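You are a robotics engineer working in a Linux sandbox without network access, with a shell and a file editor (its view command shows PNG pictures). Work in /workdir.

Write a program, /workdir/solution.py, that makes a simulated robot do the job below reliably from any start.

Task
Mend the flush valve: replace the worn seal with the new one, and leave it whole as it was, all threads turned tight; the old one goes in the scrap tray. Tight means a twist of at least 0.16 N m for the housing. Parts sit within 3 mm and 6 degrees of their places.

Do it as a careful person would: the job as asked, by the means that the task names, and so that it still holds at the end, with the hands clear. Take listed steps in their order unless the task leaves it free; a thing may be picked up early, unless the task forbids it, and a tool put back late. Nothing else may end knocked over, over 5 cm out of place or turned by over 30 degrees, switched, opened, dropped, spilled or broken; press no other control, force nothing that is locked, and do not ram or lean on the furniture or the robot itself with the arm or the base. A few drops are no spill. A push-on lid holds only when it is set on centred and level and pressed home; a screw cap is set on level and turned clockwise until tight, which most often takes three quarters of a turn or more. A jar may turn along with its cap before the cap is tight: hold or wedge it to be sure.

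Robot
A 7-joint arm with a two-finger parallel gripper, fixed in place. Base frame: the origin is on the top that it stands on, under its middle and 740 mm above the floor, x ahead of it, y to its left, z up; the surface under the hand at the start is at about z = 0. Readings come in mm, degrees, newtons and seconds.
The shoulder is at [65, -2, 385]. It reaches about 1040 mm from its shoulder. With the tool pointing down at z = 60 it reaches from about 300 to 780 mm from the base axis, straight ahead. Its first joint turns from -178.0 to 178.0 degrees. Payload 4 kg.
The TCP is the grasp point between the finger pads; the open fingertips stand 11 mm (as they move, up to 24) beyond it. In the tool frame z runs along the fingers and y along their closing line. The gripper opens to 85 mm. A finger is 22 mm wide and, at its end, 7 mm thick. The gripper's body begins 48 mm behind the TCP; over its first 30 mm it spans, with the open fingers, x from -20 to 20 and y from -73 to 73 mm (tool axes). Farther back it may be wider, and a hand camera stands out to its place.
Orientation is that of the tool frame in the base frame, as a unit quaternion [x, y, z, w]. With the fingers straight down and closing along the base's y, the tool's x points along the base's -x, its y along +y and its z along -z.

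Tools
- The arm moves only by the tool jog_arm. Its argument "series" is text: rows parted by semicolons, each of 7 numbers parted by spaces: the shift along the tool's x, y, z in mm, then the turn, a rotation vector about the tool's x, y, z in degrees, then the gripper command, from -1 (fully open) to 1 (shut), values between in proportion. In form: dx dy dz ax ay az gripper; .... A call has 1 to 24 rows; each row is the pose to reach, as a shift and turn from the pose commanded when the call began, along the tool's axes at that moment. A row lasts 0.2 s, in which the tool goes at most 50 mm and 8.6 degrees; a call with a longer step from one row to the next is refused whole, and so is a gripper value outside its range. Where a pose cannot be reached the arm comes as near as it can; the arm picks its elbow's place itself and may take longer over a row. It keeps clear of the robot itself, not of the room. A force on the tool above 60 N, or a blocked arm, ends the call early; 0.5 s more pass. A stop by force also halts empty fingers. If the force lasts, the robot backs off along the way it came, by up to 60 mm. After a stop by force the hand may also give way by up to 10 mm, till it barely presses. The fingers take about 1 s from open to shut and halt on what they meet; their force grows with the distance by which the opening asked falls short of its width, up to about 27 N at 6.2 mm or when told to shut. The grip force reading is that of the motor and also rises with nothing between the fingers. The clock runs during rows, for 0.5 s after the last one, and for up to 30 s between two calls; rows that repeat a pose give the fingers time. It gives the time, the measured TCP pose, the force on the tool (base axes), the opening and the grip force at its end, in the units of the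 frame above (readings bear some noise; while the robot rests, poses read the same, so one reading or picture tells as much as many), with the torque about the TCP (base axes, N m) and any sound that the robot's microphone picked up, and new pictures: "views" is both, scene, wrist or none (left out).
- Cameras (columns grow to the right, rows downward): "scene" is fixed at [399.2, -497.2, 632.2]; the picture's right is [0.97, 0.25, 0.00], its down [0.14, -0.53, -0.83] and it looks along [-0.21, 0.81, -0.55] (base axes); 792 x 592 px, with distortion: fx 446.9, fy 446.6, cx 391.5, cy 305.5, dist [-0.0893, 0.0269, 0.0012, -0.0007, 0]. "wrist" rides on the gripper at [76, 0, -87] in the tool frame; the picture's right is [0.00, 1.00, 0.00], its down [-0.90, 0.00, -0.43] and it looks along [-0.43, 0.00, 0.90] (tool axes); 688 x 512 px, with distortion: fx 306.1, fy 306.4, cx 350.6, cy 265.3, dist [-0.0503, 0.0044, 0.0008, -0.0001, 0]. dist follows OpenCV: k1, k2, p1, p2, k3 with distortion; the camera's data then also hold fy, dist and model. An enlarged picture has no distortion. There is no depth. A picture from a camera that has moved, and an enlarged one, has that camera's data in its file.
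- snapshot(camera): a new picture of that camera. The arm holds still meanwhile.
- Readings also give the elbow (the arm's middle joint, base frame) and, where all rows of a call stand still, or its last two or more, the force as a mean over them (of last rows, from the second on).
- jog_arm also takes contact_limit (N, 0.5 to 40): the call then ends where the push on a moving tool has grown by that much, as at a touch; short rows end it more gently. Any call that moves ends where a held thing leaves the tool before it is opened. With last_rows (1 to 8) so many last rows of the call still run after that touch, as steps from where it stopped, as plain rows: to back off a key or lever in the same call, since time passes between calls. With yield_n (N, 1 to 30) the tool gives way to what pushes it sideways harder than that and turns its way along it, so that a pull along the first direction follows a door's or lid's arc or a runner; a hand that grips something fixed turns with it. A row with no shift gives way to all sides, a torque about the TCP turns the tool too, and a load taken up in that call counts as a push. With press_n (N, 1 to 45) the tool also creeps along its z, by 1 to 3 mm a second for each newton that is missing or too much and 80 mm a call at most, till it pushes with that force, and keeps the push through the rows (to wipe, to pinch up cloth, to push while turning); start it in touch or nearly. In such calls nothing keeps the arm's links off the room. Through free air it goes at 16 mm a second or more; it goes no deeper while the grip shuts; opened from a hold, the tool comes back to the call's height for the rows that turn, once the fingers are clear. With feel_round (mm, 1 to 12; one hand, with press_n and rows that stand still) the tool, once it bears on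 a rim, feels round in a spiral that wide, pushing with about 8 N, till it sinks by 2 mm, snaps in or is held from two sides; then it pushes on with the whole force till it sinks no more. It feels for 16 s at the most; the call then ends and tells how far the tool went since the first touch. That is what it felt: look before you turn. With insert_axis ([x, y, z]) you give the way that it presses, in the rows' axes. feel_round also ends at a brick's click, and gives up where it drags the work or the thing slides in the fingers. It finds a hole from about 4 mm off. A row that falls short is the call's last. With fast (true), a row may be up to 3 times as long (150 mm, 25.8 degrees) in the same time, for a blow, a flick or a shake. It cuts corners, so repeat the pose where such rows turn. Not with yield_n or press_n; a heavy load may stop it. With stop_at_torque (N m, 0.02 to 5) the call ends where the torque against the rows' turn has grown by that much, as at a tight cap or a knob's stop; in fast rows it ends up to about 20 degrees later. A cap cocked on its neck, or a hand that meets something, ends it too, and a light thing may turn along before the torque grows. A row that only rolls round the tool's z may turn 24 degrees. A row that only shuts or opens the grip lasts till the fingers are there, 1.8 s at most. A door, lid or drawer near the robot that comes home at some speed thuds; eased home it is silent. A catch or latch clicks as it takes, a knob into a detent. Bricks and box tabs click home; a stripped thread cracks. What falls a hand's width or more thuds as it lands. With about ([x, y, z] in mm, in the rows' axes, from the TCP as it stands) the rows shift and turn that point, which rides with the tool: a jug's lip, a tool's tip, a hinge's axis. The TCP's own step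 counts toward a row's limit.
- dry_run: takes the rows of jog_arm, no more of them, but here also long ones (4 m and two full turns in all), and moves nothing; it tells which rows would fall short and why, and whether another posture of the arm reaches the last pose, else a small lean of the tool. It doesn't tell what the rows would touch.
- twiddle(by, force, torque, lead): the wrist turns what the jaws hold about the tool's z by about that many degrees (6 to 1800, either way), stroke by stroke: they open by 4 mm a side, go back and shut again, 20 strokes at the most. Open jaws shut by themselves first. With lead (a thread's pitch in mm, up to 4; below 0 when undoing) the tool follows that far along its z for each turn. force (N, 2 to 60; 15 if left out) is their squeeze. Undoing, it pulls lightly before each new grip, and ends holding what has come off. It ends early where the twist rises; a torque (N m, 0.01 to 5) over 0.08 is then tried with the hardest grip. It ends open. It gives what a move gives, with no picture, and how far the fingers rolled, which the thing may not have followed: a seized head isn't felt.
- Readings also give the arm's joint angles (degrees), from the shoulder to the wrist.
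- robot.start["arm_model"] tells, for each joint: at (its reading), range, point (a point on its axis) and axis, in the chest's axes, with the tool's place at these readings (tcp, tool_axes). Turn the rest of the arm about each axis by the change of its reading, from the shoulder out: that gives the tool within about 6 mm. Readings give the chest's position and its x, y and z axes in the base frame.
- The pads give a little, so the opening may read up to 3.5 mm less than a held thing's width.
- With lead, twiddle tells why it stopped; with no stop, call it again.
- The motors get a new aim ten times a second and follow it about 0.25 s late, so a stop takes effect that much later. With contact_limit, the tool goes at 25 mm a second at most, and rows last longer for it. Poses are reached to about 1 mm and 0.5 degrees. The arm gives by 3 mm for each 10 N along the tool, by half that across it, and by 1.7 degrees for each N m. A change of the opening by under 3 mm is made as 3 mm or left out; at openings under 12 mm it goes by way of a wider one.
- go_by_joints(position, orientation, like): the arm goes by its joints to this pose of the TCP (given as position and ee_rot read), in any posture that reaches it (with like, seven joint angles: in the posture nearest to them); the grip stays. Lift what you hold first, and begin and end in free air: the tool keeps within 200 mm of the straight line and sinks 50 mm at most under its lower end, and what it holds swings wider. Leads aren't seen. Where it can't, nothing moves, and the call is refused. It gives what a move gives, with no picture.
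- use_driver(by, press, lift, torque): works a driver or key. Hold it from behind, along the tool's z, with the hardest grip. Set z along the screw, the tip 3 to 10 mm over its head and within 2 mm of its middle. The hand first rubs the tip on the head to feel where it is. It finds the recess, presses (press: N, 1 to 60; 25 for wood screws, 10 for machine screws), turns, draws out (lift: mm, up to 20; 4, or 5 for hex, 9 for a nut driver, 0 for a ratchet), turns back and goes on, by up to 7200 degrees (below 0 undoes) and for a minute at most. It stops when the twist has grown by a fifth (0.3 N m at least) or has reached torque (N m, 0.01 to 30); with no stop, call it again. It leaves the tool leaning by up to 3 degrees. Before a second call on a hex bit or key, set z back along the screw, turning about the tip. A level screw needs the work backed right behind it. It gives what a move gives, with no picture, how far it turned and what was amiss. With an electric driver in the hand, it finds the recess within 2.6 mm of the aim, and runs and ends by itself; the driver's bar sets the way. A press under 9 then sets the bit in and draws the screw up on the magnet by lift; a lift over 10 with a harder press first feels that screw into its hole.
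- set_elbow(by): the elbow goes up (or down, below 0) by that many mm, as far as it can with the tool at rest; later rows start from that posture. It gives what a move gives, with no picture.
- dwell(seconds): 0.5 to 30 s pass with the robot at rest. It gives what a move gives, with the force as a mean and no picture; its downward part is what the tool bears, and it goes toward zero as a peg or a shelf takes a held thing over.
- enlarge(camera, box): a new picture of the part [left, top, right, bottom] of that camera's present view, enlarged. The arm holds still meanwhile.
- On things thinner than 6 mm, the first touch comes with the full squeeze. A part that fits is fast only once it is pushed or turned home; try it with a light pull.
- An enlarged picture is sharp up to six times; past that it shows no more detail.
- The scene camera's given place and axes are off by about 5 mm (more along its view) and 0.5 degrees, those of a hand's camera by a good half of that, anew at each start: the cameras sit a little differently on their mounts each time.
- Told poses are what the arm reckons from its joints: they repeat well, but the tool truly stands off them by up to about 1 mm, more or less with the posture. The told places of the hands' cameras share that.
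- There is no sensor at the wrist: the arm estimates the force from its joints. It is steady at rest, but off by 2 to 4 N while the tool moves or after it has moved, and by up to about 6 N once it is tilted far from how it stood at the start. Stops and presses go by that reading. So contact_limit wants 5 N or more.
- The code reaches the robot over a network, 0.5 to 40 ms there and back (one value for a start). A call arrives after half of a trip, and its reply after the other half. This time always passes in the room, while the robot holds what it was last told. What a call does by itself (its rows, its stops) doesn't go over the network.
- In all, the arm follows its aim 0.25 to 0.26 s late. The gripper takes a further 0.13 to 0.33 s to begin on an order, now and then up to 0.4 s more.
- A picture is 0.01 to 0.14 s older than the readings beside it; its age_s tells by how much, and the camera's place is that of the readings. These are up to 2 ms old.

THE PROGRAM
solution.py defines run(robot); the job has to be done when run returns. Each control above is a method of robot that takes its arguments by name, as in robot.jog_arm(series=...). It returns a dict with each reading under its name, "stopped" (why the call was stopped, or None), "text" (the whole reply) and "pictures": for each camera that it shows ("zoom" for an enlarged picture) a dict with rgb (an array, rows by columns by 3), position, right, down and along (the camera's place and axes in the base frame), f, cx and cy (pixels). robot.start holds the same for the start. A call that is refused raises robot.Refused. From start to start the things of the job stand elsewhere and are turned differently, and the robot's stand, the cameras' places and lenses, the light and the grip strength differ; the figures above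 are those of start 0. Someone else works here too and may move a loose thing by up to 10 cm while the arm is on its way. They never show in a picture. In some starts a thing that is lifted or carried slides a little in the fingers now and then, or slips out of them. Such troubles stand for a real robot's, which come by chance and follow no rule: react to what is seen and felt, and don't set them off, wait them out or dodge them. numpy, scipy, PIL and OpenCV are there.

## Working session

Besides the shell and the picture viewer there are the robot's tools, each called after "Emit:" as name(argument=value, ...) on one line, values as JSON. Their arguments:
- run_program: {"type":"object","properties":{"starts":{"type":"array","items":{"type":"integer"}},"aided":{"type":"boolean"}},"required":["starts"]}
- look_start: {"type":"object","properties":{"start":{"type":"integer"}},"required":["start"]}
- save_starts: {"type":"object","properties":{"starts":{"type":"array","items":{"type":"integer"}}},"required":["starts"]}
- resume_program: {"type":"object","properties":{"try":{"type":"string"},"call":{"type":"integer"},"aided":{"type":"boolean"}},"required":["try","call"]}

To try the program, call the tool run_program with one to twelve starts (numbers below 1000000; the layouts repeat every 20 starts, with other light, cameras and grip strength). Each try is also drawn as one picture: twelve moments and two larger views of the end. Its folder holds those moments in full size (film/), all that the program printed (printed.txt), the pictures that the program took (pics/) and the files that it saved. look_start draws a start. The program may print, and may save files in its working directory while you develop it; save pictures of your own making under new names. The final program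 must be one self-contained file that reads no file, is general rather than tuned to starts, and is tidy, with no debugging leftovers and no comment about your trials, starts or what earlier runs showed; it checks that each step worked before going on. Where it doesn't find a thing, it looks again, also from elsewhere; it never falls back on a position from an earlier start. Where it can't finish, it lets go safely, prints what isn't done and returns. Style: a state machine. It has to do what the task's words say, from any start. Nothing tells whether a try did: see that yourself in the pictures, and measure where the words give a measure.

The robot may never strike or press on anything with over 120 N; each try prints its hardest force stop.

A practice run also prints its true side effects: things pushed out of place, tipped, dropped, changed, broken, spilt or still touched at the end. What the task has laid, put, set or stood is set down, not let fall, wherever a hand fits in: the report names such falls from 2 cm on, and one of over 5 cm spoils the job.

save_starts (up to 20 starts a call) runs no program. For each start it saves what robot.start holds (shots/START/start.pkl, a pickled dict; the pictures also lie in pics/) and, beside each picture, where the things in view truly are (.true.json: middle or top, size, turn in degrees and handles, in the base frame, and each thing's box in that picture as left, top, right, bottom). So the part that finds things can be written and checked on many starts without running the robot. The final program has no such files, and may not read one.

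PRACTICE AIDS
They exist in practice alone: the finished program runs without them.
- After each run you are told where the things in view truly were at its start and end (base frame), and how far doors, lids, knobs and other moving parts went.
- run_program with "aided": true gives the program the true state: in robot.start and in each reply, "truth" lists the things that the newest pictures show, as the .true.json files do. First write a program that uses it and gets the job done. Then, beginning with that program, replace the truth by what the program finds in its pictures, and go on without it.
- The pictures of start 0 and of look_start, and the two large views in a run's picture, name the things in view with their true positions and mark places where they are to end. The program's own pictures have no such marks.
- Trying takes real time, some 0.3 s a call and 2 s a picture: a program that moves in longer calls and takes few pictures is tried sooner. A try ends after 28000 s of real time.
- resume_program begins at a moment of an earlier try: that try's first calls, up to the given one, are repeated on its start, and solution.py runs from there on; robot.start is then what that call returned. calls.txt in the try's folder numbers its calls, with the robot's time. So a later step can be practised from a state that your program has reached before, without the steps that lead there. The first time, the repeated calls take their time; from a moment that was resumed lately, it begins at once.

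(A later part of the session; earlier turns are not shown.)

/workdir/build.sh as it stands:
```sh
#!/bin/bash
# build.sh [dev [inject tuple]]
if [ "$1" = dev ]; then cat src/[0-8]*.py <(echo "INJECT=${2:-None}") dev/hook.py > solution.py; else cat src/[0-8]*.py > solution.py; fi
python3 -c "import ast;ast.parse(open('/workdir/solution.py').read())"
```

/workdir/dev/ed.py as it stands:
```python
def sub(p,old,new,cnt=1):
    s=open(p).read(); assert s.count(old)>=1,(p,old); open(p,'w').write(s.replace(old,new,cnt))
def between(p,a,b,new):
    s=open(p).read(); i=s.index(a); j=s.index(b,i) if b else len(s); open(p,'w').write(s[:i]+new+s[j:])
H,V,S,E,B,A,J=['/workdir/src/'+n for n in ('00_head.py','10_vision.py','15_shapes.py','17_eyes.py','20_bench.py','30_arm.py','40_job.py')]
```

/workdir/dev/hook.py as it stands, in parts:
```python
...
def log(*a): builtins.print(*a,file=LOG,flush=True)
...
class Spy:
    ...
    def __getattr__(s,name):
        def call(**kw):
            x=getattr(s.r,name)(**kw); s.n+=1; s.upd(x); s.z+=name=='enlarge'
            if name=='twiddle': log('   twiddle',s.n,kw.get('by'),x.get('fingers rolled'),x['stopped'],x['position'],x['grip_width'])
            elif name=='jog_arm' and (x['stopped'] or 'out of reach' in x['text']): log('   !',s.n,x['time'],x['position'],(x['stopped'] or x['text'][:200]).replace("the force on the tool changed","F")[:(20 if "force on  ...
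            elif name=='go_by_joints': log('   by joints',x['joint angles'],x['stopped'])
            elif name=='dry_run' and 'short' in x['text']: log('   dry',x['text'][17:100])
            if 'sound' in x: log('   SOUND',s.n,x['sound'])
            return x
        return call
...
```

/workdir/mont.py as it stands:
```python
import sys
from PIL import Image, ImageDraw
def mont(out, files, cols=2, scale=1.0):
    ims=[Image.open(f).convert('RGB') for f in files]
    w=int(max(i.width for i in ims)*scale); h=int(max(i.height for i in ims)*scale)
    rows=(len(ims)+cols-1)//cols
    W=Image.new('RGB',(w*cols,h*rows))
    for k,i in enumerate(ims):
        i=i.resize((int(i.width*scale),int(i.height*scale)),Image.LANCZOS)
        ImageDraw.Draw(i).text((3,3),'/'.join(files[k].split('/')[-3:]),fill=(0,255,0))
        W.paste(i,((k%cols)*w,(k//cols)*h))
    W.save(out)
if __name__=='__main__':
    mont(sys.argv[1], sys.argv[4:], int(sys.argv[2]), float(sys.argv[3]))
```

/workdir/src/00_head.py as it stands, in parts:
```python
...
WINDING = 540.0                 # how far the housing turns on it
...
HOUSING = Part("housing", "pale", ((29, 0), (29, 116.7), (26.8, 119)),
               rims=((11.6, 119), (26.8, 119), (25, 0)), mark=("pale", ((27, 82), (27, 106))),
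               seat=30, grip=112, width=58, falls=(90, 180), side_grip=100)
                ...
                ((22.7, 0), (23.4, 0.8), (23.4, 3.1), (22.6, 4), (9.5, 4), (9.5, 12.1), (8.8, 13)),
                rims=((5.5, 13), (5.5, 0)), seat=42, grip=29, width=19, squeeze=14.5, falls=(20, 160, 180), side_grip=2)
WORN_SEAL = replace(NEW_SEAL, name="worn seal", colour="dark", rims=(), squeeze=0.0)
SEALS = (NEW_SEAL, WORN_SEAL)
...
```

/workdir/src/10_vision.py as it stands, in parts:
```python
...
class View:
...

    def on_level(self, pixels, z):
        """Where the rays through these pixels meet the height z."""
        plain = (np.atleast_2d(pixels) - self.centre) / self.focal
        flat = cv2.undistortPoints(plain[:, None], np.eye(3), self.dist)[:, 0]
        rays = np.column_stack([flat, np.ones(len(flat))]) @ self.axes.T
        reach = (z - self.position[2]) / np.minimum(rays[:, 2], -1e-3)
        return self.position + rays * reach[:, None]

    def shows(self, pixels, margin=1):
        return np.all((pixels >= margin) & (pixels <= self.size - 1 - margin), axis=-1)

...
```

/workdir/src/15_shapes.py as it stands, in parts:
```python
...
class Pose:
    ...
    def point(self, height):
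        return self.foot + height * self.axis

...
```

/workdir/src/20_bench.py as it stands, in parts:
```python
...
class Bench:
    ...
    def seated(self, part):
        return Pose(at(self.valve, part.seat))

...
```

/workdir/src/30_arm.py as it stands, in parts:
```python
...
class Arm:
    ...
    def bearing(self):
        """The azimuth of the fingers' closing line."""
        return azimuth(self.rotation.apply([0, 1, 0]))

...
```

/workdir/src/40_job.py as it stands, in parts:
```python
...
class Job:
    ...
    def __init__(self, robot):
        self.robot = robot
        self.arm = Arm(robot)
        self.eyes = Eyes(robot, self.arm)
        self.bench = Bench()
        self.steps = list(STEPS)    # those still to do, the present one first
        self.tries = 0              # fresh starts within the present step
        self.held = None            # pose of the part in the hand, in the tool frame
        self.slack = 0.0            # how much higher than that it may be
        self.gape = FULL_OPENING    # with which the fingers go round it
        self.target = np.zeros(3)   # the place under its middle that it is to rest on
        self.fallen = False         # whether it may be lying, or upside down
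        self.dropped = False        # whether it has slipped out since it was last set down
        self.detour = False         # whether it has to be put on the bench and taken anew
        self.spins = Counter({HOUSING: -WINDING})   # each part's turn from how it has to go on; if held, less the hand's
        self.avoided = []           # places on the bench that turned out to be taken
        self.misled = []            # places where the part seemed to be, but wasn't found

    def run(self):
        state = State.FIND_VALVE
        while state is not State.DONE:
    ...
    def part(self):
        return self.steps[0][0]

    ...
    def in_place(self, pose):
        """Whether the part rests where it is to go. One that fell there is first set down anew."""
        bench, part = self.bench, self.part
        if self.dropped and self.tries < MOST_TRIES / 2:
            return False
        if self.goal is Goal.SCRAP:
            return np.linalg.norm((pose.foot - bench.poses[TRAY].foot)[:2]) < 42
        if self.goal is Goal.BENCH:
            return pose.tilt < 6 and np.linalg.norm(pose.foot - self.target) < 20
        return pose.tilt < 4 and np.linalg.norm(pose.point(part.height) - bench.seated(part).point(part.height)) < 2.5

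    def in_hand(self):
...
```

```bash
cd /workdir; grep -rhoiE ".{0,80}(thud|click|crack|sound|heard|microphone).{0,80}" runs/*/printed.txt runs/*/log.txt 2>/dev/null | sort | uniq -c | sort -rn | head; for r in 002 003 004 005 006 007 008; do echo "== $r"; head -c 700 runs/${r}_start0/printed.txt; done; ls runs/002_start0/pics runs/003_start0/pics | head -30
```

```text
== 002
3.57 times; it has an f, cx and cy of its own {'position': array([ 399.2, -497.2,  632.2]), 'right': array([0.9678, 0.2519, 0.    ]), 'down': array([ 0.1391, -0.5343, -0.8338]), 'along': array([-0.21  ,  0.8069, -0.5521]), 'f': 1595.6, 'cx': -281.3, 'cy': 361.9, 'age_s': 0.071, 'rgb': (588, 792, 3)}
7.67 times; it has an f, cx and cy of its own {'position': array([ 399.2, -497.2,  632.2]), 'right': array([0.9678, 0.2519, 0.    ]), 'down': array([ 0.1391, -0.5343, -0.8338]), 'along': array([-0.21  ,  0.8069, -0.5521]), 'f': 3427.9, 'cx': -666.4, 'cy': 656.9, 'age_s': 0.111, 'rgb': (588, 792, 3)}
7.04 times; it has an f, cx and cy of its own {'position': array([ 399.2, -497.2,  632.2]), 'right== 003
[move] t=2.9 p=[399.2, 106.4, 301.1] err=[-0.8  1.4  1.1] rerr=[0. 0. 0.] F=[0.7, -0.2, -0.8] T=[-0.07, 0.22, -0.15] w=85.3 gf=0.1 stop=None
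      > joints allow a turn about the tool's z of: [360.0, -10.0]
   truth [('new seal', [538.0, 97.0, 7.0], -89.0, 0), ('piston', [400.0, 105.0, 115.0], 0.0, 0), ('overflow sleeve', [400.0, 105.0, 174.0], 0.0, 0), ('housing', [400.0, 105.0, 90.0], 0.0, 0), ('worn seal', [400.0, 105.0, 49.0], 0.0, 0), ('scrap', None, 166.0, None), ('scrap tray', [648.0, 123.0, 13.0], 166.0, 0), ('leaflet', [573.0, 423.0, 133.0], 11.0, 0)]
[move] t=3.9 p=[399.2, 106.1, 230.9] err=[-0.8  1.1  0.9] rerr=[-0.11  0.11 -0.11] F=[-1.0, 0.1, -0.3] T=[-0.15, -0.28, 0.0] w=85.3 g== 004
[move] t=36.0 p=[400.7, 104.4, 141.6] err=[ 0.7 -0.6 -0.4] rerr=[ 0.11  0.03 -0.09] F=[0.4, 0.5, -0.3] T=[-0.25, -0.02, 0.08] w=85.3 gf=0.1 stop=None
time: 36.0
position: [400.7, 104.4, 141.6]
ee_rot: [0.966, 0.258, 0.0, -0.001]
contact_force: [0.4, 0.5, -0.3]
mean force: [-0.01, 0.1, -0.06]
wrist_torque: [-0.25, -0.02, 0.08]
grip_width: 85.3
grip_force: 0.1
joint angles: [20.8, 32.8, 5.5, 123.3, -7.6, 24.2, 20.7]
elbow: [276.1, 76.0, 738.0]
joints allow a turn about the tool's z of: [260.0, -230.0]
chest position: [0.0, -0.0, 384.8]
chest axes: [[1.0, 0.0, 0.0], [0.0, 1.0, 0.0], [0.0, 0.0, 1.0]]
[width 0] t=38.0 p=[400.3, 104.6, 141.7] err=[ 0.3 -0.4 -0.3] rerr=[0.22 0.06 0.02] F=[-1.2, 0.6== 005
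[move] t=35.2 p=[400.5, 104.5, 141.9] err=[ 0.5 -0.5 -0.1] rerr=[ 0.24 -0.08 -0.16] F=[1.0, -0.2, -0.8] T=[-0.19, 0.18, -0.12] w=85.3 gf=0.1 stop=None
[width 66] t=36.5 p=[400.4, 104.5, 141.9] err=[ 0.4 -0.5 -0.1] rerr=[ 0.24 -0.08 -0.08] F=[0.8, -0.1, -0.6] T=[-0.21, 0.16, -0.12] w=65.9 gf=0.1 stop=None
[twiddle] t=77.1 p=[400.0, 104.7, 146.5] err=[ 0.  -0.3  4.5] rerr=[ 0.08  0.24 -0.16] F=[-0.2, -0.6, -0.5] T=[0.04, 0.0, -0.12] w=72.0 gf=0.0 stop=None
      > fingers rolled: -360.0
      > strokes: 4
{'stopped': None, 'time': 77.1, 'position': [400.0, 104.7, 146.5], 'ee_rot': [0.708, 0.706, -0.001, -0.002], 'contact_force': [-0.2, -0.6, -0.5], 'mean force': [-0.21, -0.64, -0.36], 'wrist_t== 006
[move] t=104.5 p=[400.4, 104.8, 160.7] err=[ 0.4 -0.2  0.7] rerr=[-0.23 -0.11  0.23] F=[0.1, -3.0, 0.5] T=[0.14, 0.0, -0.1] w=58.0 gf=26.6 stop=None
   truth new seal [538.0, 97.0, 7.0] -89.0 0 | piston [400.0, 105.0, 115.0] 0.0 0 | green float [400.0, 105.0, 126.0] 0.0 0 | overflow sleeve [400.0, -80.0, 25.0] 0.0 0 | housing [400.0, 105.0, 96.0] -90.0 0 | worn seal [400.0, 105.0, 49.0] 0.0 0
[move] t=105.9 p=[400.0, 104.9, 180.7] err=[ 0.  -0.1  0.7] rerr=[-0.11 -0.11  0.23] F=[-1.1, 0.1, -1.4] T=[-0.22, -0.22, -0.13] w=58.0 gf=27.2 stop=None
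[move] t=107.6 p=[400.4, 105.3, 220.3] err=[0.4 0.3 0.3] rerr=[-0.23 -0.11  0.23] F=[-0.5, -0.5, -1.1] T=[0.07, -0.08, -0.1] w=58.0 gf=27.0 stop=None
== 007
[move] t=138.9 p=[399.9, 104.7, 250.2] err=[-0.1 -0.3  0.2] rerr=[ 0.11  0.   -0.11] F=[0.0, -0.7, -1.4] T=[-0.03, -0.09, -0.12] w=21.6 gf=27.0 stop=None
[move] t=140.2 p=[410.0, 240.6, 249.7] err=[ 0.   0.6 -0.3] rerr=[0.11 0.   0.  ] F=[0.5, 0.0, -2.1] T=[0.02, -0.03, 0.08] w=21.6 gf=26.3 stop=None
[move] t=141.3 p=[410.0, 240.2, 134.3] err=[ 0.   0.2 -0.7] rerr=[ 0.34 -0.23  0.12] F=[-0.4, -0.7, -0.6] T=[0.1, -0.19, 0.11] w=21.6 gf=26.8 stop=None
   truth new seal [538.0, 97.0, 7.0] -89.0 0 | piston [409.0, 241.0, 81.0] -6.0 0 | blue float [408.0, 240.0, 69.0] -2.0 0 | green float [408.0, 240.0, 92.0] -2.0 0 | overflow sleeve [400.0, -80.0, 25.0] 0.0 0 | housing [521.0, -50.0, 60.0] -90.0== 008
   truth new seal [400.0, 106.0, 88.0] -89.0 0 | piston [410.0, 240.0, 69.0] -6.0 0 | blue float [409.0, 240.0, 57.0] -2.0 0 | green float [409.0, 240.0, 80.0] -2.0 0 | overflow sleeve [400.0, -80.0, 25.0] 0.0 0 | housing [521.0, -50.0, 60.0] -90.0 0 | worn seal [648.0, 122.0, 11.0] 0.0 0
[move] t=179.5 p=[400.0, 104.7, 111.0] err=[0.  0.2 0. ] rerr=[ 0.   -0.11 -0.11] F=[-0.5, 0.3, -0.5] T=[-0.15, -0.09, -0.09] w=14.4 gf=26.7 stop=
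[move] t=180.9 p=[399.3, 104.3, 97.5] err=[-0.7 -0.2 29.5] rerr=[ 0.   -0.   -0.11] F=[0.2, -0.1, 0.7] T=[-0.05, 0.07, -0.02] w=14.8 gf=26.6 stop=stopped in row 1: the force on the tool changed by as much a
      TRUTH [('new seal', [399.0, 105.0, 75.0], -90.0, 0runs/002_start0/pics:
000_scene.json
000_scene.png
000_wrist.json
000_wrist.png
001_zoom.json
001_zoom.png
002_zoom.json
002_zoom.png
003_zoom.json
003_zoom.png
004_zoom.json
004_zoom.png
005_zoom.json
005_zoom.png
006_zoom.json
006_zoom.png

runs/003_start0/pics:
000_scene.json
000_scene.png
000_wrist.json
000_wrist.png
002_wrist.json
002_wrist.png
004_wrist.json
004_wrist.png
007_wrist.json
007_wrist.png
009_wrist.json
```

```bash
cd /workdir; python3 mont.py pics/a.png 2 0.8 runs/002_start0/pics/001_zoom.png runs/002_start0/pics/004_zoom.png runs/002_start0/pics/005_zoom.png runs/002_start0/pics/006_zoom.png; for r in 008 009 010 011; do echo "== $r"; grep -v "truth\|TRUTH" runs/${r}_start0/printed.txt | cut -c1-210 | sed 's/err=.*rerr=[^F]*//' | head -16; done
```

```text
== 008
[move] t=179.5 p=[400.0, 104.7, 111.0] F=[-0.5, 0.3, -0.5] T=[-0.15, -0.09, -0.09] w=14.4 gf=26.7 stop=
[move] t=180.9 p=[399.3, 104.3, 97.5] F=[0.2, -0.1, 0.7] T=[-0.05, 0.07, -0.02] w=14.8 gf=26.6 stop=stopped in row 1: the force on the tool changed by as much a
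[move] t=182.1 p=[400.2, 104.7, 111.4] F=[-0.9, 1.6, -1.3] T=[-0.2, -0.12, -0.13] w=14.8 gf=26.7 stop=
[move] t=184.2 p=[538.1, 97.2, 111.7] F=[-0.8, 0.7, -0.2] T=[-0.16, 0.02, -0.13] w=14.8 gf=26.7 stop=
[move] t=185.9 p=[537.9, 97.2, 30.0] F=[-0.9, 1.3, -0.4] T=[-0.27, -0.38, -0.11] w=14.4 gf=26.8 stop=
[width 36] t=187.2 p=[537.9, 97.2, 30.0] F=[-0.8, 1.4, -0.2] T=[-0.28, -0.36, -0.12] w=36.4 gf=0.1 stop=
[width 24] t=188.4 p=[537.9, 97.2, 30.0] F=[-0.8, 1.4, -0.3] T=[-0.28, -0.36, -0.12] w=24.5 gf=0.0 stop=
[width 21] t=189.6 p=[537.9, 97.2, 30.0] F=[-1.0, 1.2, -0.4] T=[-0.25, -0.38, -0.12] w=21.6 gf=0.0 stop=
[width 18] t=190.8 p=[537.9, 97.2, 30.1] F=[-1.0, 1.3, -0.3] T=[-0.25, -0.37, -0.13] w=18.7 gf=0.3 stop=
[move] t=192.1 p=[537.6, 96.8, 111.5] F=[0.8, 1.0, -0.4] T=[-0.15, 0.03, -0.24] w=18.7 gf=0.9 stop=
[move] t=193.9 p=[399.4, 104.9, 111.6] F=[0.7, -1.1, -0.5] T=[0.13, -0.03, -0.16] w=18.7 gf=0.7 stop=
offset [0, 0]
[move] t=195.1 p=[399.5, 105.0, 111.5] F=[0.6, -1.1, -0.4] T=[0.13, -0.03, -0.17] w=18.7 gf=0.1 stop=
[move] t=197.0 p=[399.5, 104.7, 80.4] F=[-1.7, 0.7, 0.1] T=[-0.31, -0.16, 0.09] w=18.7 gf=0.7 stop=
[move] t=198.1 p=[399.9, 104.8, 111.8] F=[-0.2, 0.6, 0.0] T=[-0.11, -0.1, -0.08] w=18.4 gf=0.1 stop=
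offset [1, 0]
== 009
[width 45] t=224.1 p=[399.8, 108.1, 111.6] F=[0.6, -0.3, 1.0] T=[0.14, -0.11, 0.02] w=45.7 gf=0.1 stop=
[move] t=225.2 p=[399.8, 105.0, 200.3] F=[-0.8, -0.2, -0.2] T=[-0.22, -0.3, -0.05] w=45.7 gf=0.0 stop=
[move] t=227.3 p=[411.5, 239.3, 200.1] F=[0.8, -0.6, 0.1] T=[0.06, 0.01, -0.16] w=45.7 gf=0.2 stop=
[move] t=229.4 p=[410.7, 239.1, 122.1] F=[1.3, -0.5, -0.5] T=[-0.1, 0.08, -0.03] w=45.7 gf=0.0 stop=
[width 0] t=231.2 p=[410.8, 239.1, 122.3] F=[1.3, -0.3, -0.3] T=[-0.1, 0.08, -0.02] w=22.0 gf=26.8 stop=
[move] t=232.5 p=[410.3, 239.0, 229.9] F=[-0.2, -0.3, -1.7] T=[-0.07, -0.01, -0.2] w=22.0 gf=27.1 stop=
[move] t=235.0 p=[400.5, 104.0, 230.1] F=[0.2, 0.6, -1.0] T=[-0.01, -0.09, -0.15] w=22.0 gf=27.4 stop=
offset [0, 0]
[move] t=236.1 p=[401.0, 104.5, 204.9] F=[0.4, -0.4, 0.4] T=[-0.06, -0.01, -0.04] w=22.0 gf=26.8 stop=
[move] t=238.5 p=[400.7, 104.3, 168.1] F=[-1.2, 1.0, 1.7] T=[-0.3, -0.15, 0.04] w=21.6 gf=26.6 stop=stopped in row 2: the force on the tool changed by as much a
offset [1, 0]
[move] t=239.6 p=[400.5, 105.7, 204.8] F=[0.4, 0.1, -0.8] T=[-0.11, 0.16, -0.18] w=21.6 gf=27.2 stop=
[move] t=242.0 p=[401.0, 105.6, 168.0] F=[-0.2, -0.7, 1.5] T=[0.09, -0.02, -0.14] w=21.6 gf=27.0 stop=stopped in row 2: the force on the tool changed by as much a
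offset [2, 0]
[move] t=243.2 p=[401.5, 105.6, 205.1] F=[-1.0, 0.3, -1.6] T=[-0.13, -0.19, -0.21] w=21.6 gf=26.5 stop=
[move] t=245.6 p=[401.7, 105.0, 168.1] F=[0.1, 0.9, 0.7] T=[-0.27, 0.05, -0.04] w=21.6 gf=26.5 stop=stopped in row 2: the force on the tool changed by as much a
== 010
[width 85] t=269.6 p=[399.8, 105.7, 229.6] F=[0.3, 0.1, -0.8] T=[0.0, -0.1, -0.15] w=85.0 gf=0.1 stop=
[move] t=271.8 p=[521.3, -49.3, 230.3] F=[0.6, 0.0, -0.2] T=[-0.07, -0.07, -0.2] w=85.0 gf=0.1 stop=
[move] t=275.1 p=[521.0, -50.9, 112.0] F=[0.2, 0.9, 0.9] T=[-0.27, -0.03, -0.07] w=85.0 gf=0.0 stop=
[width 0] t=276.9 p=[520.8, -50.7, 111.8] F=[0.0, 0.4, -0.9] T=[-0.21, 0.06, -0.02] w=58.0 gf=26.4 stop=
[move] t=278.8 p=[522.0, -50.2, 319.8] F=[-0.6, 0.3, -0.7] T=[-0.11, -0.38, -0.03] w=58.0 gf=26.9 stop=
[move] t=280.7 p=[400.5, 104.7, 319.6] F=[1.9, 0.0, -1.1] T=[0.06, 0.31, -0.07] w=58.0 gf=27.2 stop=
offset [0, 0]
[move] t=281.9 p=[400.4, 104.2, 303.9] F=[0.8, 1.6, -0.2] T=[-0.2, 0.03, -0.04] w=58.0 gf=26.3 stop=
[move] t=289.1 p=[399.9, 104.8, 148.2] F=[0.1, -0.2, -0.5] T=[-0.1, -0.2, -0.11] w=58.0 gf=25.9 stop=stopped in row 5: the force on the tool changed by as much a
offset [2, 0]
[move] t=290.0 p=[399.1, 104.8, 151.4] F=[0.3, 2.0, 1.2] T=[-0.28, 0.01, -0.2] w=58.0 gf=27.2 stop=stopped in row 2: the force on the tool passed its limit at
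      > stops so far: 1, the hardest at 60 N
[move] t=290.9 p=[399.1, 104.8, 151.4] F=[0.6, 1.5, 1.5] T=[-0.26, 0.06, -0.17] w=58.0 gf=26.6 stop=stopped in row 1: the force on the tool changed by as much a
      > stops so far: 1, the hardest at 60 N
offset [3, 0]
[move] t=291.9 p=[397.6, 104.9, 168.5] F=[1.9, 1.4, 0.9] T=[-0.25, 0.07, -0.38] w=58.0 gf=26.7 stop=stopped in row 3: the force on the tool passed
== 011
offset [2, 0]
[move] t=281.9 p=[402.1, 104.1, 305.2] F=[0.1, 0.8, -0.9] T=[-0.2, -0.15, -0.14] w=58.0 gf=26.6 stop=
[move] t=288.2 p=[401.3, 104.0, 159.4] F=[-0.4, 0.4, -0.5] T=[-0.03, -0.1, -0.09] w=58.0 gf=26.2 stop=
offset [3, 0]
[move] t=291.2 p=[403.1, 104.3, 305.0] F=[0.0, 1.5, -1.5] T=[-0.33, -0.08, -0.09] w=58.0 gf=26.4 stop=
[move] t=297.5 p=[403.1, 104.6, 159.4] F=[-1.6, 0.4, 1.0] T=[-0.17, -0.43, -0.08] w=58.0 gf=26.5 stop=
offset [4, 0]
[move] t=300.5 p=[404.4, 104.4, 304.5] F=[0.9, 0.3, -2.1] T=[-0.14, -0.01, -0.14] w=58.0 gf=26.4 stop=
[move] t=307.1 p=[404.0, 104.4, 162.3] F=[-0.5, 0.0, 2.5] T=[-0.06, 0.06, 0.03] w=58.0 gf=26.6 stop=stopped in row 4: the force on the tool changed by as much a
offset [0, 2]
[move] t=310.0 p=[400.0, 107.1, 305.1] F=[0.1, -0.7, -1.2] T=[0.0, -0.08, -0.07] w=58.0 gf=26.5 stop=
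[move] t=316.4 p=[400.5, 106.5, 160.0] F=[0.7, 1.9, -0.7] T=[-0.28, -0.06, -0.18] w=58.0 gf=26.4 stop=
offset [0, 3]
[move] t=319.3 p=[399.9, 107.6, 305.1] F=[-0.8, -0.1, -0.9] T=[-0.16, -0.1, -0.23] w=58.0 gf=27.0 stop=
[move] t=325.6 p=[400.1, 107.7, 160.2] F=[0.3, -0.3, -1.7] T=[0.01, -0.1, -0.02] w=58.0 gf=27.7 stop=
offset [0, 4]
```

View /workdir/pics/a.png

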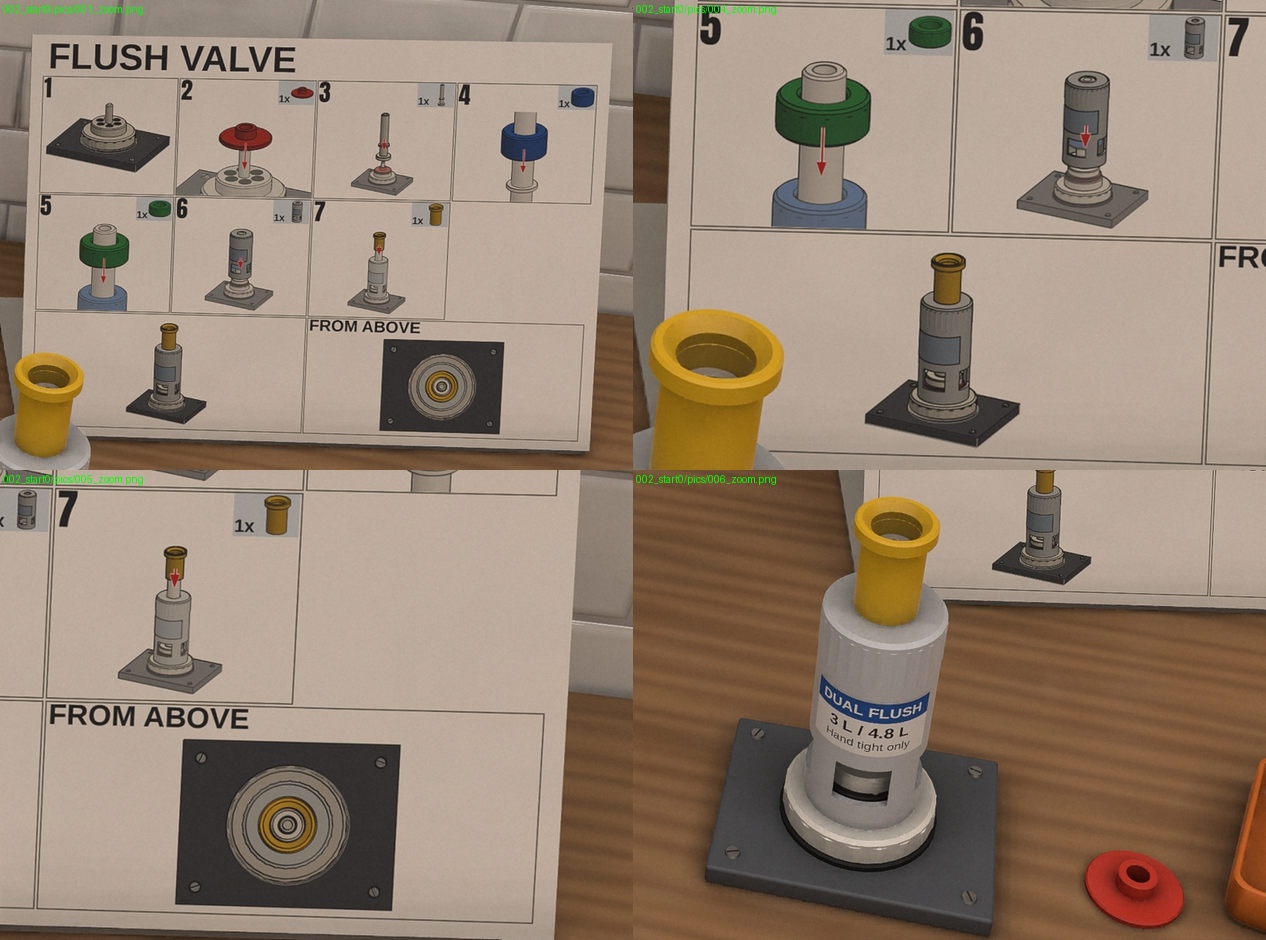

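```bash
cd /workdir; for r in 012 013 014; do echo "== $r"; grep -v "truth\|TRUTH" runs/${r}_start0/printed.txt | cut -c1-230 | sed 's/err=.*rerr=[^F]*//' | head -24; done
```

```text
== 012
[twiddle] t=417.4 p=[400.6, 105.5, 143.1] F=[1.0, -0.6, -0.2] T=[-0.1, 0.08, -0.18] w=72.4 gf=0.0 stop=the twist at the wrist rose to the torque asked for
      > fingers rolled: 2.0
      > strokes: 2
0.3 {'stopped': 'the twist at the wrist rose to the torque asked for', 'fingers rolled': 2.0}
[twiddle] t=429.6 p=[400.8, 105.2, 143.5] F=[-0.1, 0.2, -1.2] T=[-0.06, -0.1, -0.2] w=72.0 gf=0.1 stop=the twist at the wrist rose to the torque asked for
      > fingers rolled: 2.0
      > strokes: 2
0.4 {'stopped': 'the twist at the wrist rose to the torque asked for', 'fingers rolled': 2.0}
[twiddle] t=442.6 p=[400.9, 105.5, 143.9] F=[-0.2, 1.0, -0.3] T=[-0.34, -0.06, -0.08] w=72.0 gf=0.1 stop=the twist at the wrist rose to the torque asked for
      > fingers rolled: 1.0
      > strokes: 2
0.5 {'stopped': 'the twist at the wrist rose to the torque asked for', 'fingers rolled': 1.0}
[twiddle] t=455.6 p=[401.5, 105.4, 144.3] F=[-0.9, 1.1, -0.6] T=[-0.2, -0.27, -0.12] w=72.0 gf=0.1 stop=the twist at the wrist rose to the torque asked for
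      > fingers rolled: 7.0
      > strokes: 2
0.6 {'stopped': 'the twist at the wrist rose to the torque asked for', 'fingers rolled': 7.0}
[twiddle] t=469.6 p=[404.4, 104.5, 145.3] F=[-0.5, -0.1, 1.5] T=[-0.25, -0.14, 0.12] w=72.0 gf=0.0 stop=the twist at the wrist rose to the torque asked for
      > fingers rolled: 16.0
      > strokes: 2
0.8 {'stopped': 'the twist at the wrist rose to the torque asked for', 'fingers rolled': 16.0}
[twiddle] t=483.5 p=[404.1, 103.6, 147.0] F=[-0.6, 0.6, -1.5] T=[-0.18, -0.24, -0.06] w=72.0 gf=0.1 stop=
      > fingers rolled: 40.0
      > strokes: 1
1.0 {'stopped': None, 'fingers rolled': 40.0}
== 013
17.5 [0, 0] (18.7, 3.1) before [([400.0, 105.0, 78.0], 0)] reached [399.7, 104.7, 74.1] False [([400.0, 105.0, 49.0], 0)] 18.7 2.4
17.5 [1.5, 0] (18.7, 2.3) before [([401.0, 105.0, 78.0], 0)] reached [401.6, 104.7, 88.6] True [([400.0, 105.0, 65.0], 8)] 18.7 2.9
17.5 [2.5, 0] (18.7, 2.9) before [([404.0, 104.0, 70.0], 38)] reached [402.9, 104.3, 98.6] True [([403.0, 105.0, 70.0], 29)] 18.4 2.8
stuck [([401.0, 105.0, 69.0], 20)]
17.5 [0, 1.5] (18.7, 5.2) before [([400.0, 105.0, 49.0], 0)] reached [399.7, 106.4, 79.1] True [([400.0, 105.0, 49.0], 0)] 17.3 0.4
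17.5 [0, 2.5] (18.7, 2.7) before [([400.0, 105.0, 49.0], 0)] reached [399.7, 107.2, 79.2] True [([400.0, 105.0, 49.0], 0)] 17.6 0.1
16.5 [0, 0] (18.7, 8.1) before [([400.0, 105.0, 80.0], 0)] reached [399.9, 104.9, 72.8] False [([400.0, 105.0, 50.0], 0)] 18.7 8.0
16.5 [1.5, 0] (18.7, 7.6) before [([402.0, 105.0, 80.0], 0)] reached [402.6, 104.9, 96.5] True [([402.0, 105.0, 73.0], 11)] 18.7 6.8
16.5 [2.5, 0] (18.7, 7.6) before [([402.0, 106.0, 80.0], 0)] reached [402.4, 105.7, 97.3] True [([402.0, 106.0, 74.0], 9)] 17.6 4.4
stuck [([400.0, 105.0, 63.0], 2)]
16.5 [0, 1.5] (18.7, 7.7) before [([400.0, 106.0, 78.0], 0)] reached [400.7, 106.5, 97.1] True [([401.0, 106.0, 73.0], 8)] 19.1 8.0
stuck [([400.0, 105.0, 53.0], 1)]
16.5 [0, 2.5] (18.7, 7.5) before [([400.0, 108.0, 78.0], 0)] reached [400.5, 107.6, 97.2] True [([400.0, 108.0, 75.0], 1)] 18.4 6.0
stuck [([400.0, 105.0, 63.0], 2)]
15.5 [0, 0] (18.7, 12.7) before [([401.0, 105.0, 80.0], 1)] reached [400.3, 105.4, 98.2] True [([401.0, 105.0, 74.0], 3)] 16.6 26.3
15.5 [1.5, 0] (18.7, 10.5) before [([402.0, 105.0, 80.0], 1)] reached [401.0, 104.8, 97.0] True [([402.0, 105.0, 73.0], 7)] 17.6 5.9
15.5 [2.5, 0] (18.7, 10.3) before [([403.0, 105.0, 80.0], 0)] reached [403.0, 104.3, 98.0] True [([403.0, 105.0, 73.0], 13)] 16.6 4.3
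15.5 [0, 1.5] (18.7, 9.9) before [([401.0, 107.0, 80.0], 1)] reached [401.3, 106.7, 98.4] True [([401.0, 107.0, 75.0], 5)] 16.6 3.9
15.5 [0, 2.5] (18.7, 10.7) before [([399.0, 107.0, 80.0], 0)] reached [399.8, 107.2, 97.7] True [([400.0, 107.0, 75.0], 3)] 18.0 7.2
stuck [([400.0, 106.0, 73.0], 2)]
14 [0, 0] (18.7, 17.4) before [([400.0, 105.0, 81.0], 0)] reached [399.7, 104.7, 72.9] False [([400.0, 105.0, 50.0], 1)] 18.7 15.4
14 [1.5, 0] (18.7, 17.3) before [([402.0, 105.0, 80.0], 1)] reached [402.0, 105.6, 98.2] True [([403.0, 106.0, 74.0], 8)] 16.6 9.6
stuck [([400.0, 105.0, 74.0], 3)]
14 [2.5, 0] (18.7, 15.6) before [([402.0, 105.0, 81.0], 0)] reached [403.2, 104.6, 97.1] True [([403.0, 105.0, 74.0], 7)] 16.6 10.5
== 014
[move] t=170.4 p=[538.3, 96.7, 100.0] F=[-0.1, 1.4, 0.1] T=[-0.29, 0.0, -0.02] w=36.4 gf=0.0 stop=
[move] t=172.1 p=[538.1, 96.3, 40.9] F=[0.2, 0.7, -0.4] T=[-0.1, -0.04, -0.05] w=36.4 gf=0.1 stop=
[width 24] t=173.2 p=[538.2, 96.3, 40.9] F=[0.2, 0.7, -0.6] T=[-0.08, -0.04, -0.06] w=23.8 gf=0.1 stop=
[move] t=174.7 p=[537.3, 95.9, 28.0] F=[-1.0, 0.9, 1.2] T=[-0.25, -0.28, -0.18] w=23.8 gf=0.4 stop=stopped in row 1: the force on the tool changed by as much a
[move] t=175.8 p=[538.1, 97.2, 28.9] F=[-1.9, 1.1, 0.8] T=[-0.23, -0.39, -0.09] w=23.8 gf=0.0 stop=
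[width 24] t=176.6 p=[538.1, 97.2, 28.9] F=[-1.6, 1.0, 0.9] T=[-0.22, -0.35, -0.08] w=23.8 gf=0.0 stop=
[width 18] t=177.9 p=[538.2, 97.2, 29.0] F=[-1.2, 0.4, 1.4] T=[-0.16, -0.26, -0.11] w=18.0 gf=0.3 stop=
[width 24] t=178.8 p=[538.1, 97.2, 29.0] F=[-1.3, 0.4, 1.1] T=[-0.15, -0.27, -0.11] w=23.8 gf=0.0 stop=
[width 17.5] t=180.1 p=[538.1, 97.2, 29.1] F=[-1.3, 0.6, 1.2] T=[-0.18, -0.26, -0.11] w=18.4 gf=0.5 stop=
[width 24] t=181.2 p=[538.1, 97.2, 29.0] F=[-1.2, 0.4, 1.0] T=[-0.15, -0.26, -0.1] w=24.1 gf=0.0 stop=
[width 17] t=182.8 p=[538.1, 97.2, 29.2] F=[-1.2, 0.7, 1.3] T=[-0.19, -0.25, -0.13] w=17.3 gf=1.1 stop=
[width 24] t=183.7 p=[538.2, 97.2, 28.6] F=[-0.4, 0.7, 0.9] T=[-0.27, -0.08, -0.07] w=24.5 gf=0.1 stop=
[width 16.5] t=185.0 p=[538.3, 97.3, 28.9] F=[-0.1, 0.7, 2.0] T=[-0.25, -0.06, -0.07] w=16.9 gf=0.8 stop=
[width 24] t=186.1 p=[538.2, 97.3, 28.8] F=[-0.2, 0.5, 1.3] T=[-0.22, -0.07, -0.06] w=23.8 gf=0.0 stop=
[width 16] t=187.7 p=[538.2, 97.3, 29.1] F=[-0.7, 0.3, 1.7] T=[-0.16, -0.06, -0.06] w=16.6 gf=1.0 stop=
[width 24] t=188.8 p=[538.2, 97.3, 29.0] F=[-0.5, 0.3, 1.0] T=[-0.2, -0.04, -0.07] w=24.1 gf=0.1 stop=
[width 15] t=190.3 p=[538.2, 97.3, 29.2] F=[-0.6, -0.5, 1.6] T=[-0.14, -0.06, 0.0] w=14.8 gf=2.2 stop=
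[width 24] t=191.4 p=[538.1, 97.3, 28.0] F=[0.3, 0.5, 0.6] T=[-0.24, 0.05, -0.08] w=23.8 gf=0.0 stop=
[width 14] t=192.8 p=[538.2, 97.3, 29.7] F=[0.0, 0.2, 1.6] T=[-0.05, -0.03, -0.21] w=14.8 gf=1.8 stop=
[width 30] t=194.3 p=[538.1, 97.2, 28.5] F=[0.3, -1.1, -0.7] T=[0.1, -0.11, -0.21] w=30.2 gf=0.2 stop=
[move] t=195.6 p=[538.7, 97.3, 100.0] F=[-0.1, 2.4, 0.4] T=[-0.43, -0.02, -0.08] w=30.2 gf=0.0 stop=
[move] t=196.5 p=[538.7, 97.2, 99.7] F=[-0.1, 2.5, 0.3] T=[-0.44, -0.01, -0.08] w=30.2 gf=0.0 stop=
[move] t=197.4 p=[539.3, 97.5, 99.8] F=[0.5, 1.3, -0.1] T=[-0.24, 0.03, -0.05] w=30.2 gf=0.1 stop=
[move] t=198.4 p=[539.3, 97.5, 99.9] F=[0.5, 1.2, -0.1] T=[-0.24, 0.03, -0.05] w=30.2 gf=0.0 stop=
```

```bash
cd /workdir; grep -n "on_level" dev/*.py /tmp/*.py | cut -c1-80 | head -3; cat > /tmp/e.py <<'EOF'
exec(open('/workdir/dev/ed.py').read())
between(V,"    def on_level(","    def shows(","")
sub(H,'''                rims=((5.5, 13), (5.5, 0)), seat=42, grip=29, width=19, squeeze=14.5, falls=(20, 160, 180), side_grip=2)''',
'''                rims=((5.5, 13), (5.5, 0)), seat=42, grip=29, width=19, squeeze=14.5,
                falls=(20, 160, 180), side_grip=2)''')
sub(J,'''        self.spins = Counter({HOUSING: -WINDING})   # each part's turn from how it has to go on; if held, less the hand's
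''','')
sub(J,'''        self.misled = []            # places where the part seemed to be, but wasn't found
''','''        self.misled = []            # places where the part seemed to be, but wasn't found
        # How far each part is turned from the way it has to go onto the valve; if held, less the hand's bearing.
        self.spins = Counter({HOUSING: -WINDING})
''')
sub(J,'''        return pose.tilt < 4 and np.linalg.norm(pose.point(part.height) - bench.seated(part).point(part.height)) < 2.5
''','''        miss = pose.point(part.height) - bench.seated(part).point(part.height)
        return pose.tilt < 4 and np.linalg.norm(miss) < 2.5
''')
sub('/workdir/dev/hook.py',"            if 'sound' in x: log('   SOUND',s.n,x['sound'])\n","""            for l in x.get('text','').split('\\n'):
                if any(w in l.lower() for w in ('thud','click','crack','sound','heard','microphone')): log('   SOUND',s.n,l[:100])
""")
EOF
python3 /tmp/e.py; sed -n 50,62p src/10_vision.py; ./build.sh dev "(1,[3,4],(0.05,1.0),'stop')"
```

```text
    def shows(self, pixels, margin=1):
        return np.all((pixels >= margin) & (pixels <= self.size - 1 - margin), axis=-1)

    def scale(self, point):
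        """Pixels per mm at a point."""
        return self.focal[0] / max((point - self.position) @ self.axes[:, 2], 1.0)

    def signal(self, name):
        """A picture that is positive where the named colour is, and negative elsewhere."""
        if "light" not in self.signals:
            smooth = cv2.GaussianBlur(self.rgb.astype(np.float32), (0, 0), 0.9)
            logs = np.log(smooth + DARK_OFFSET) - self.tint.astype(np.float32)
```

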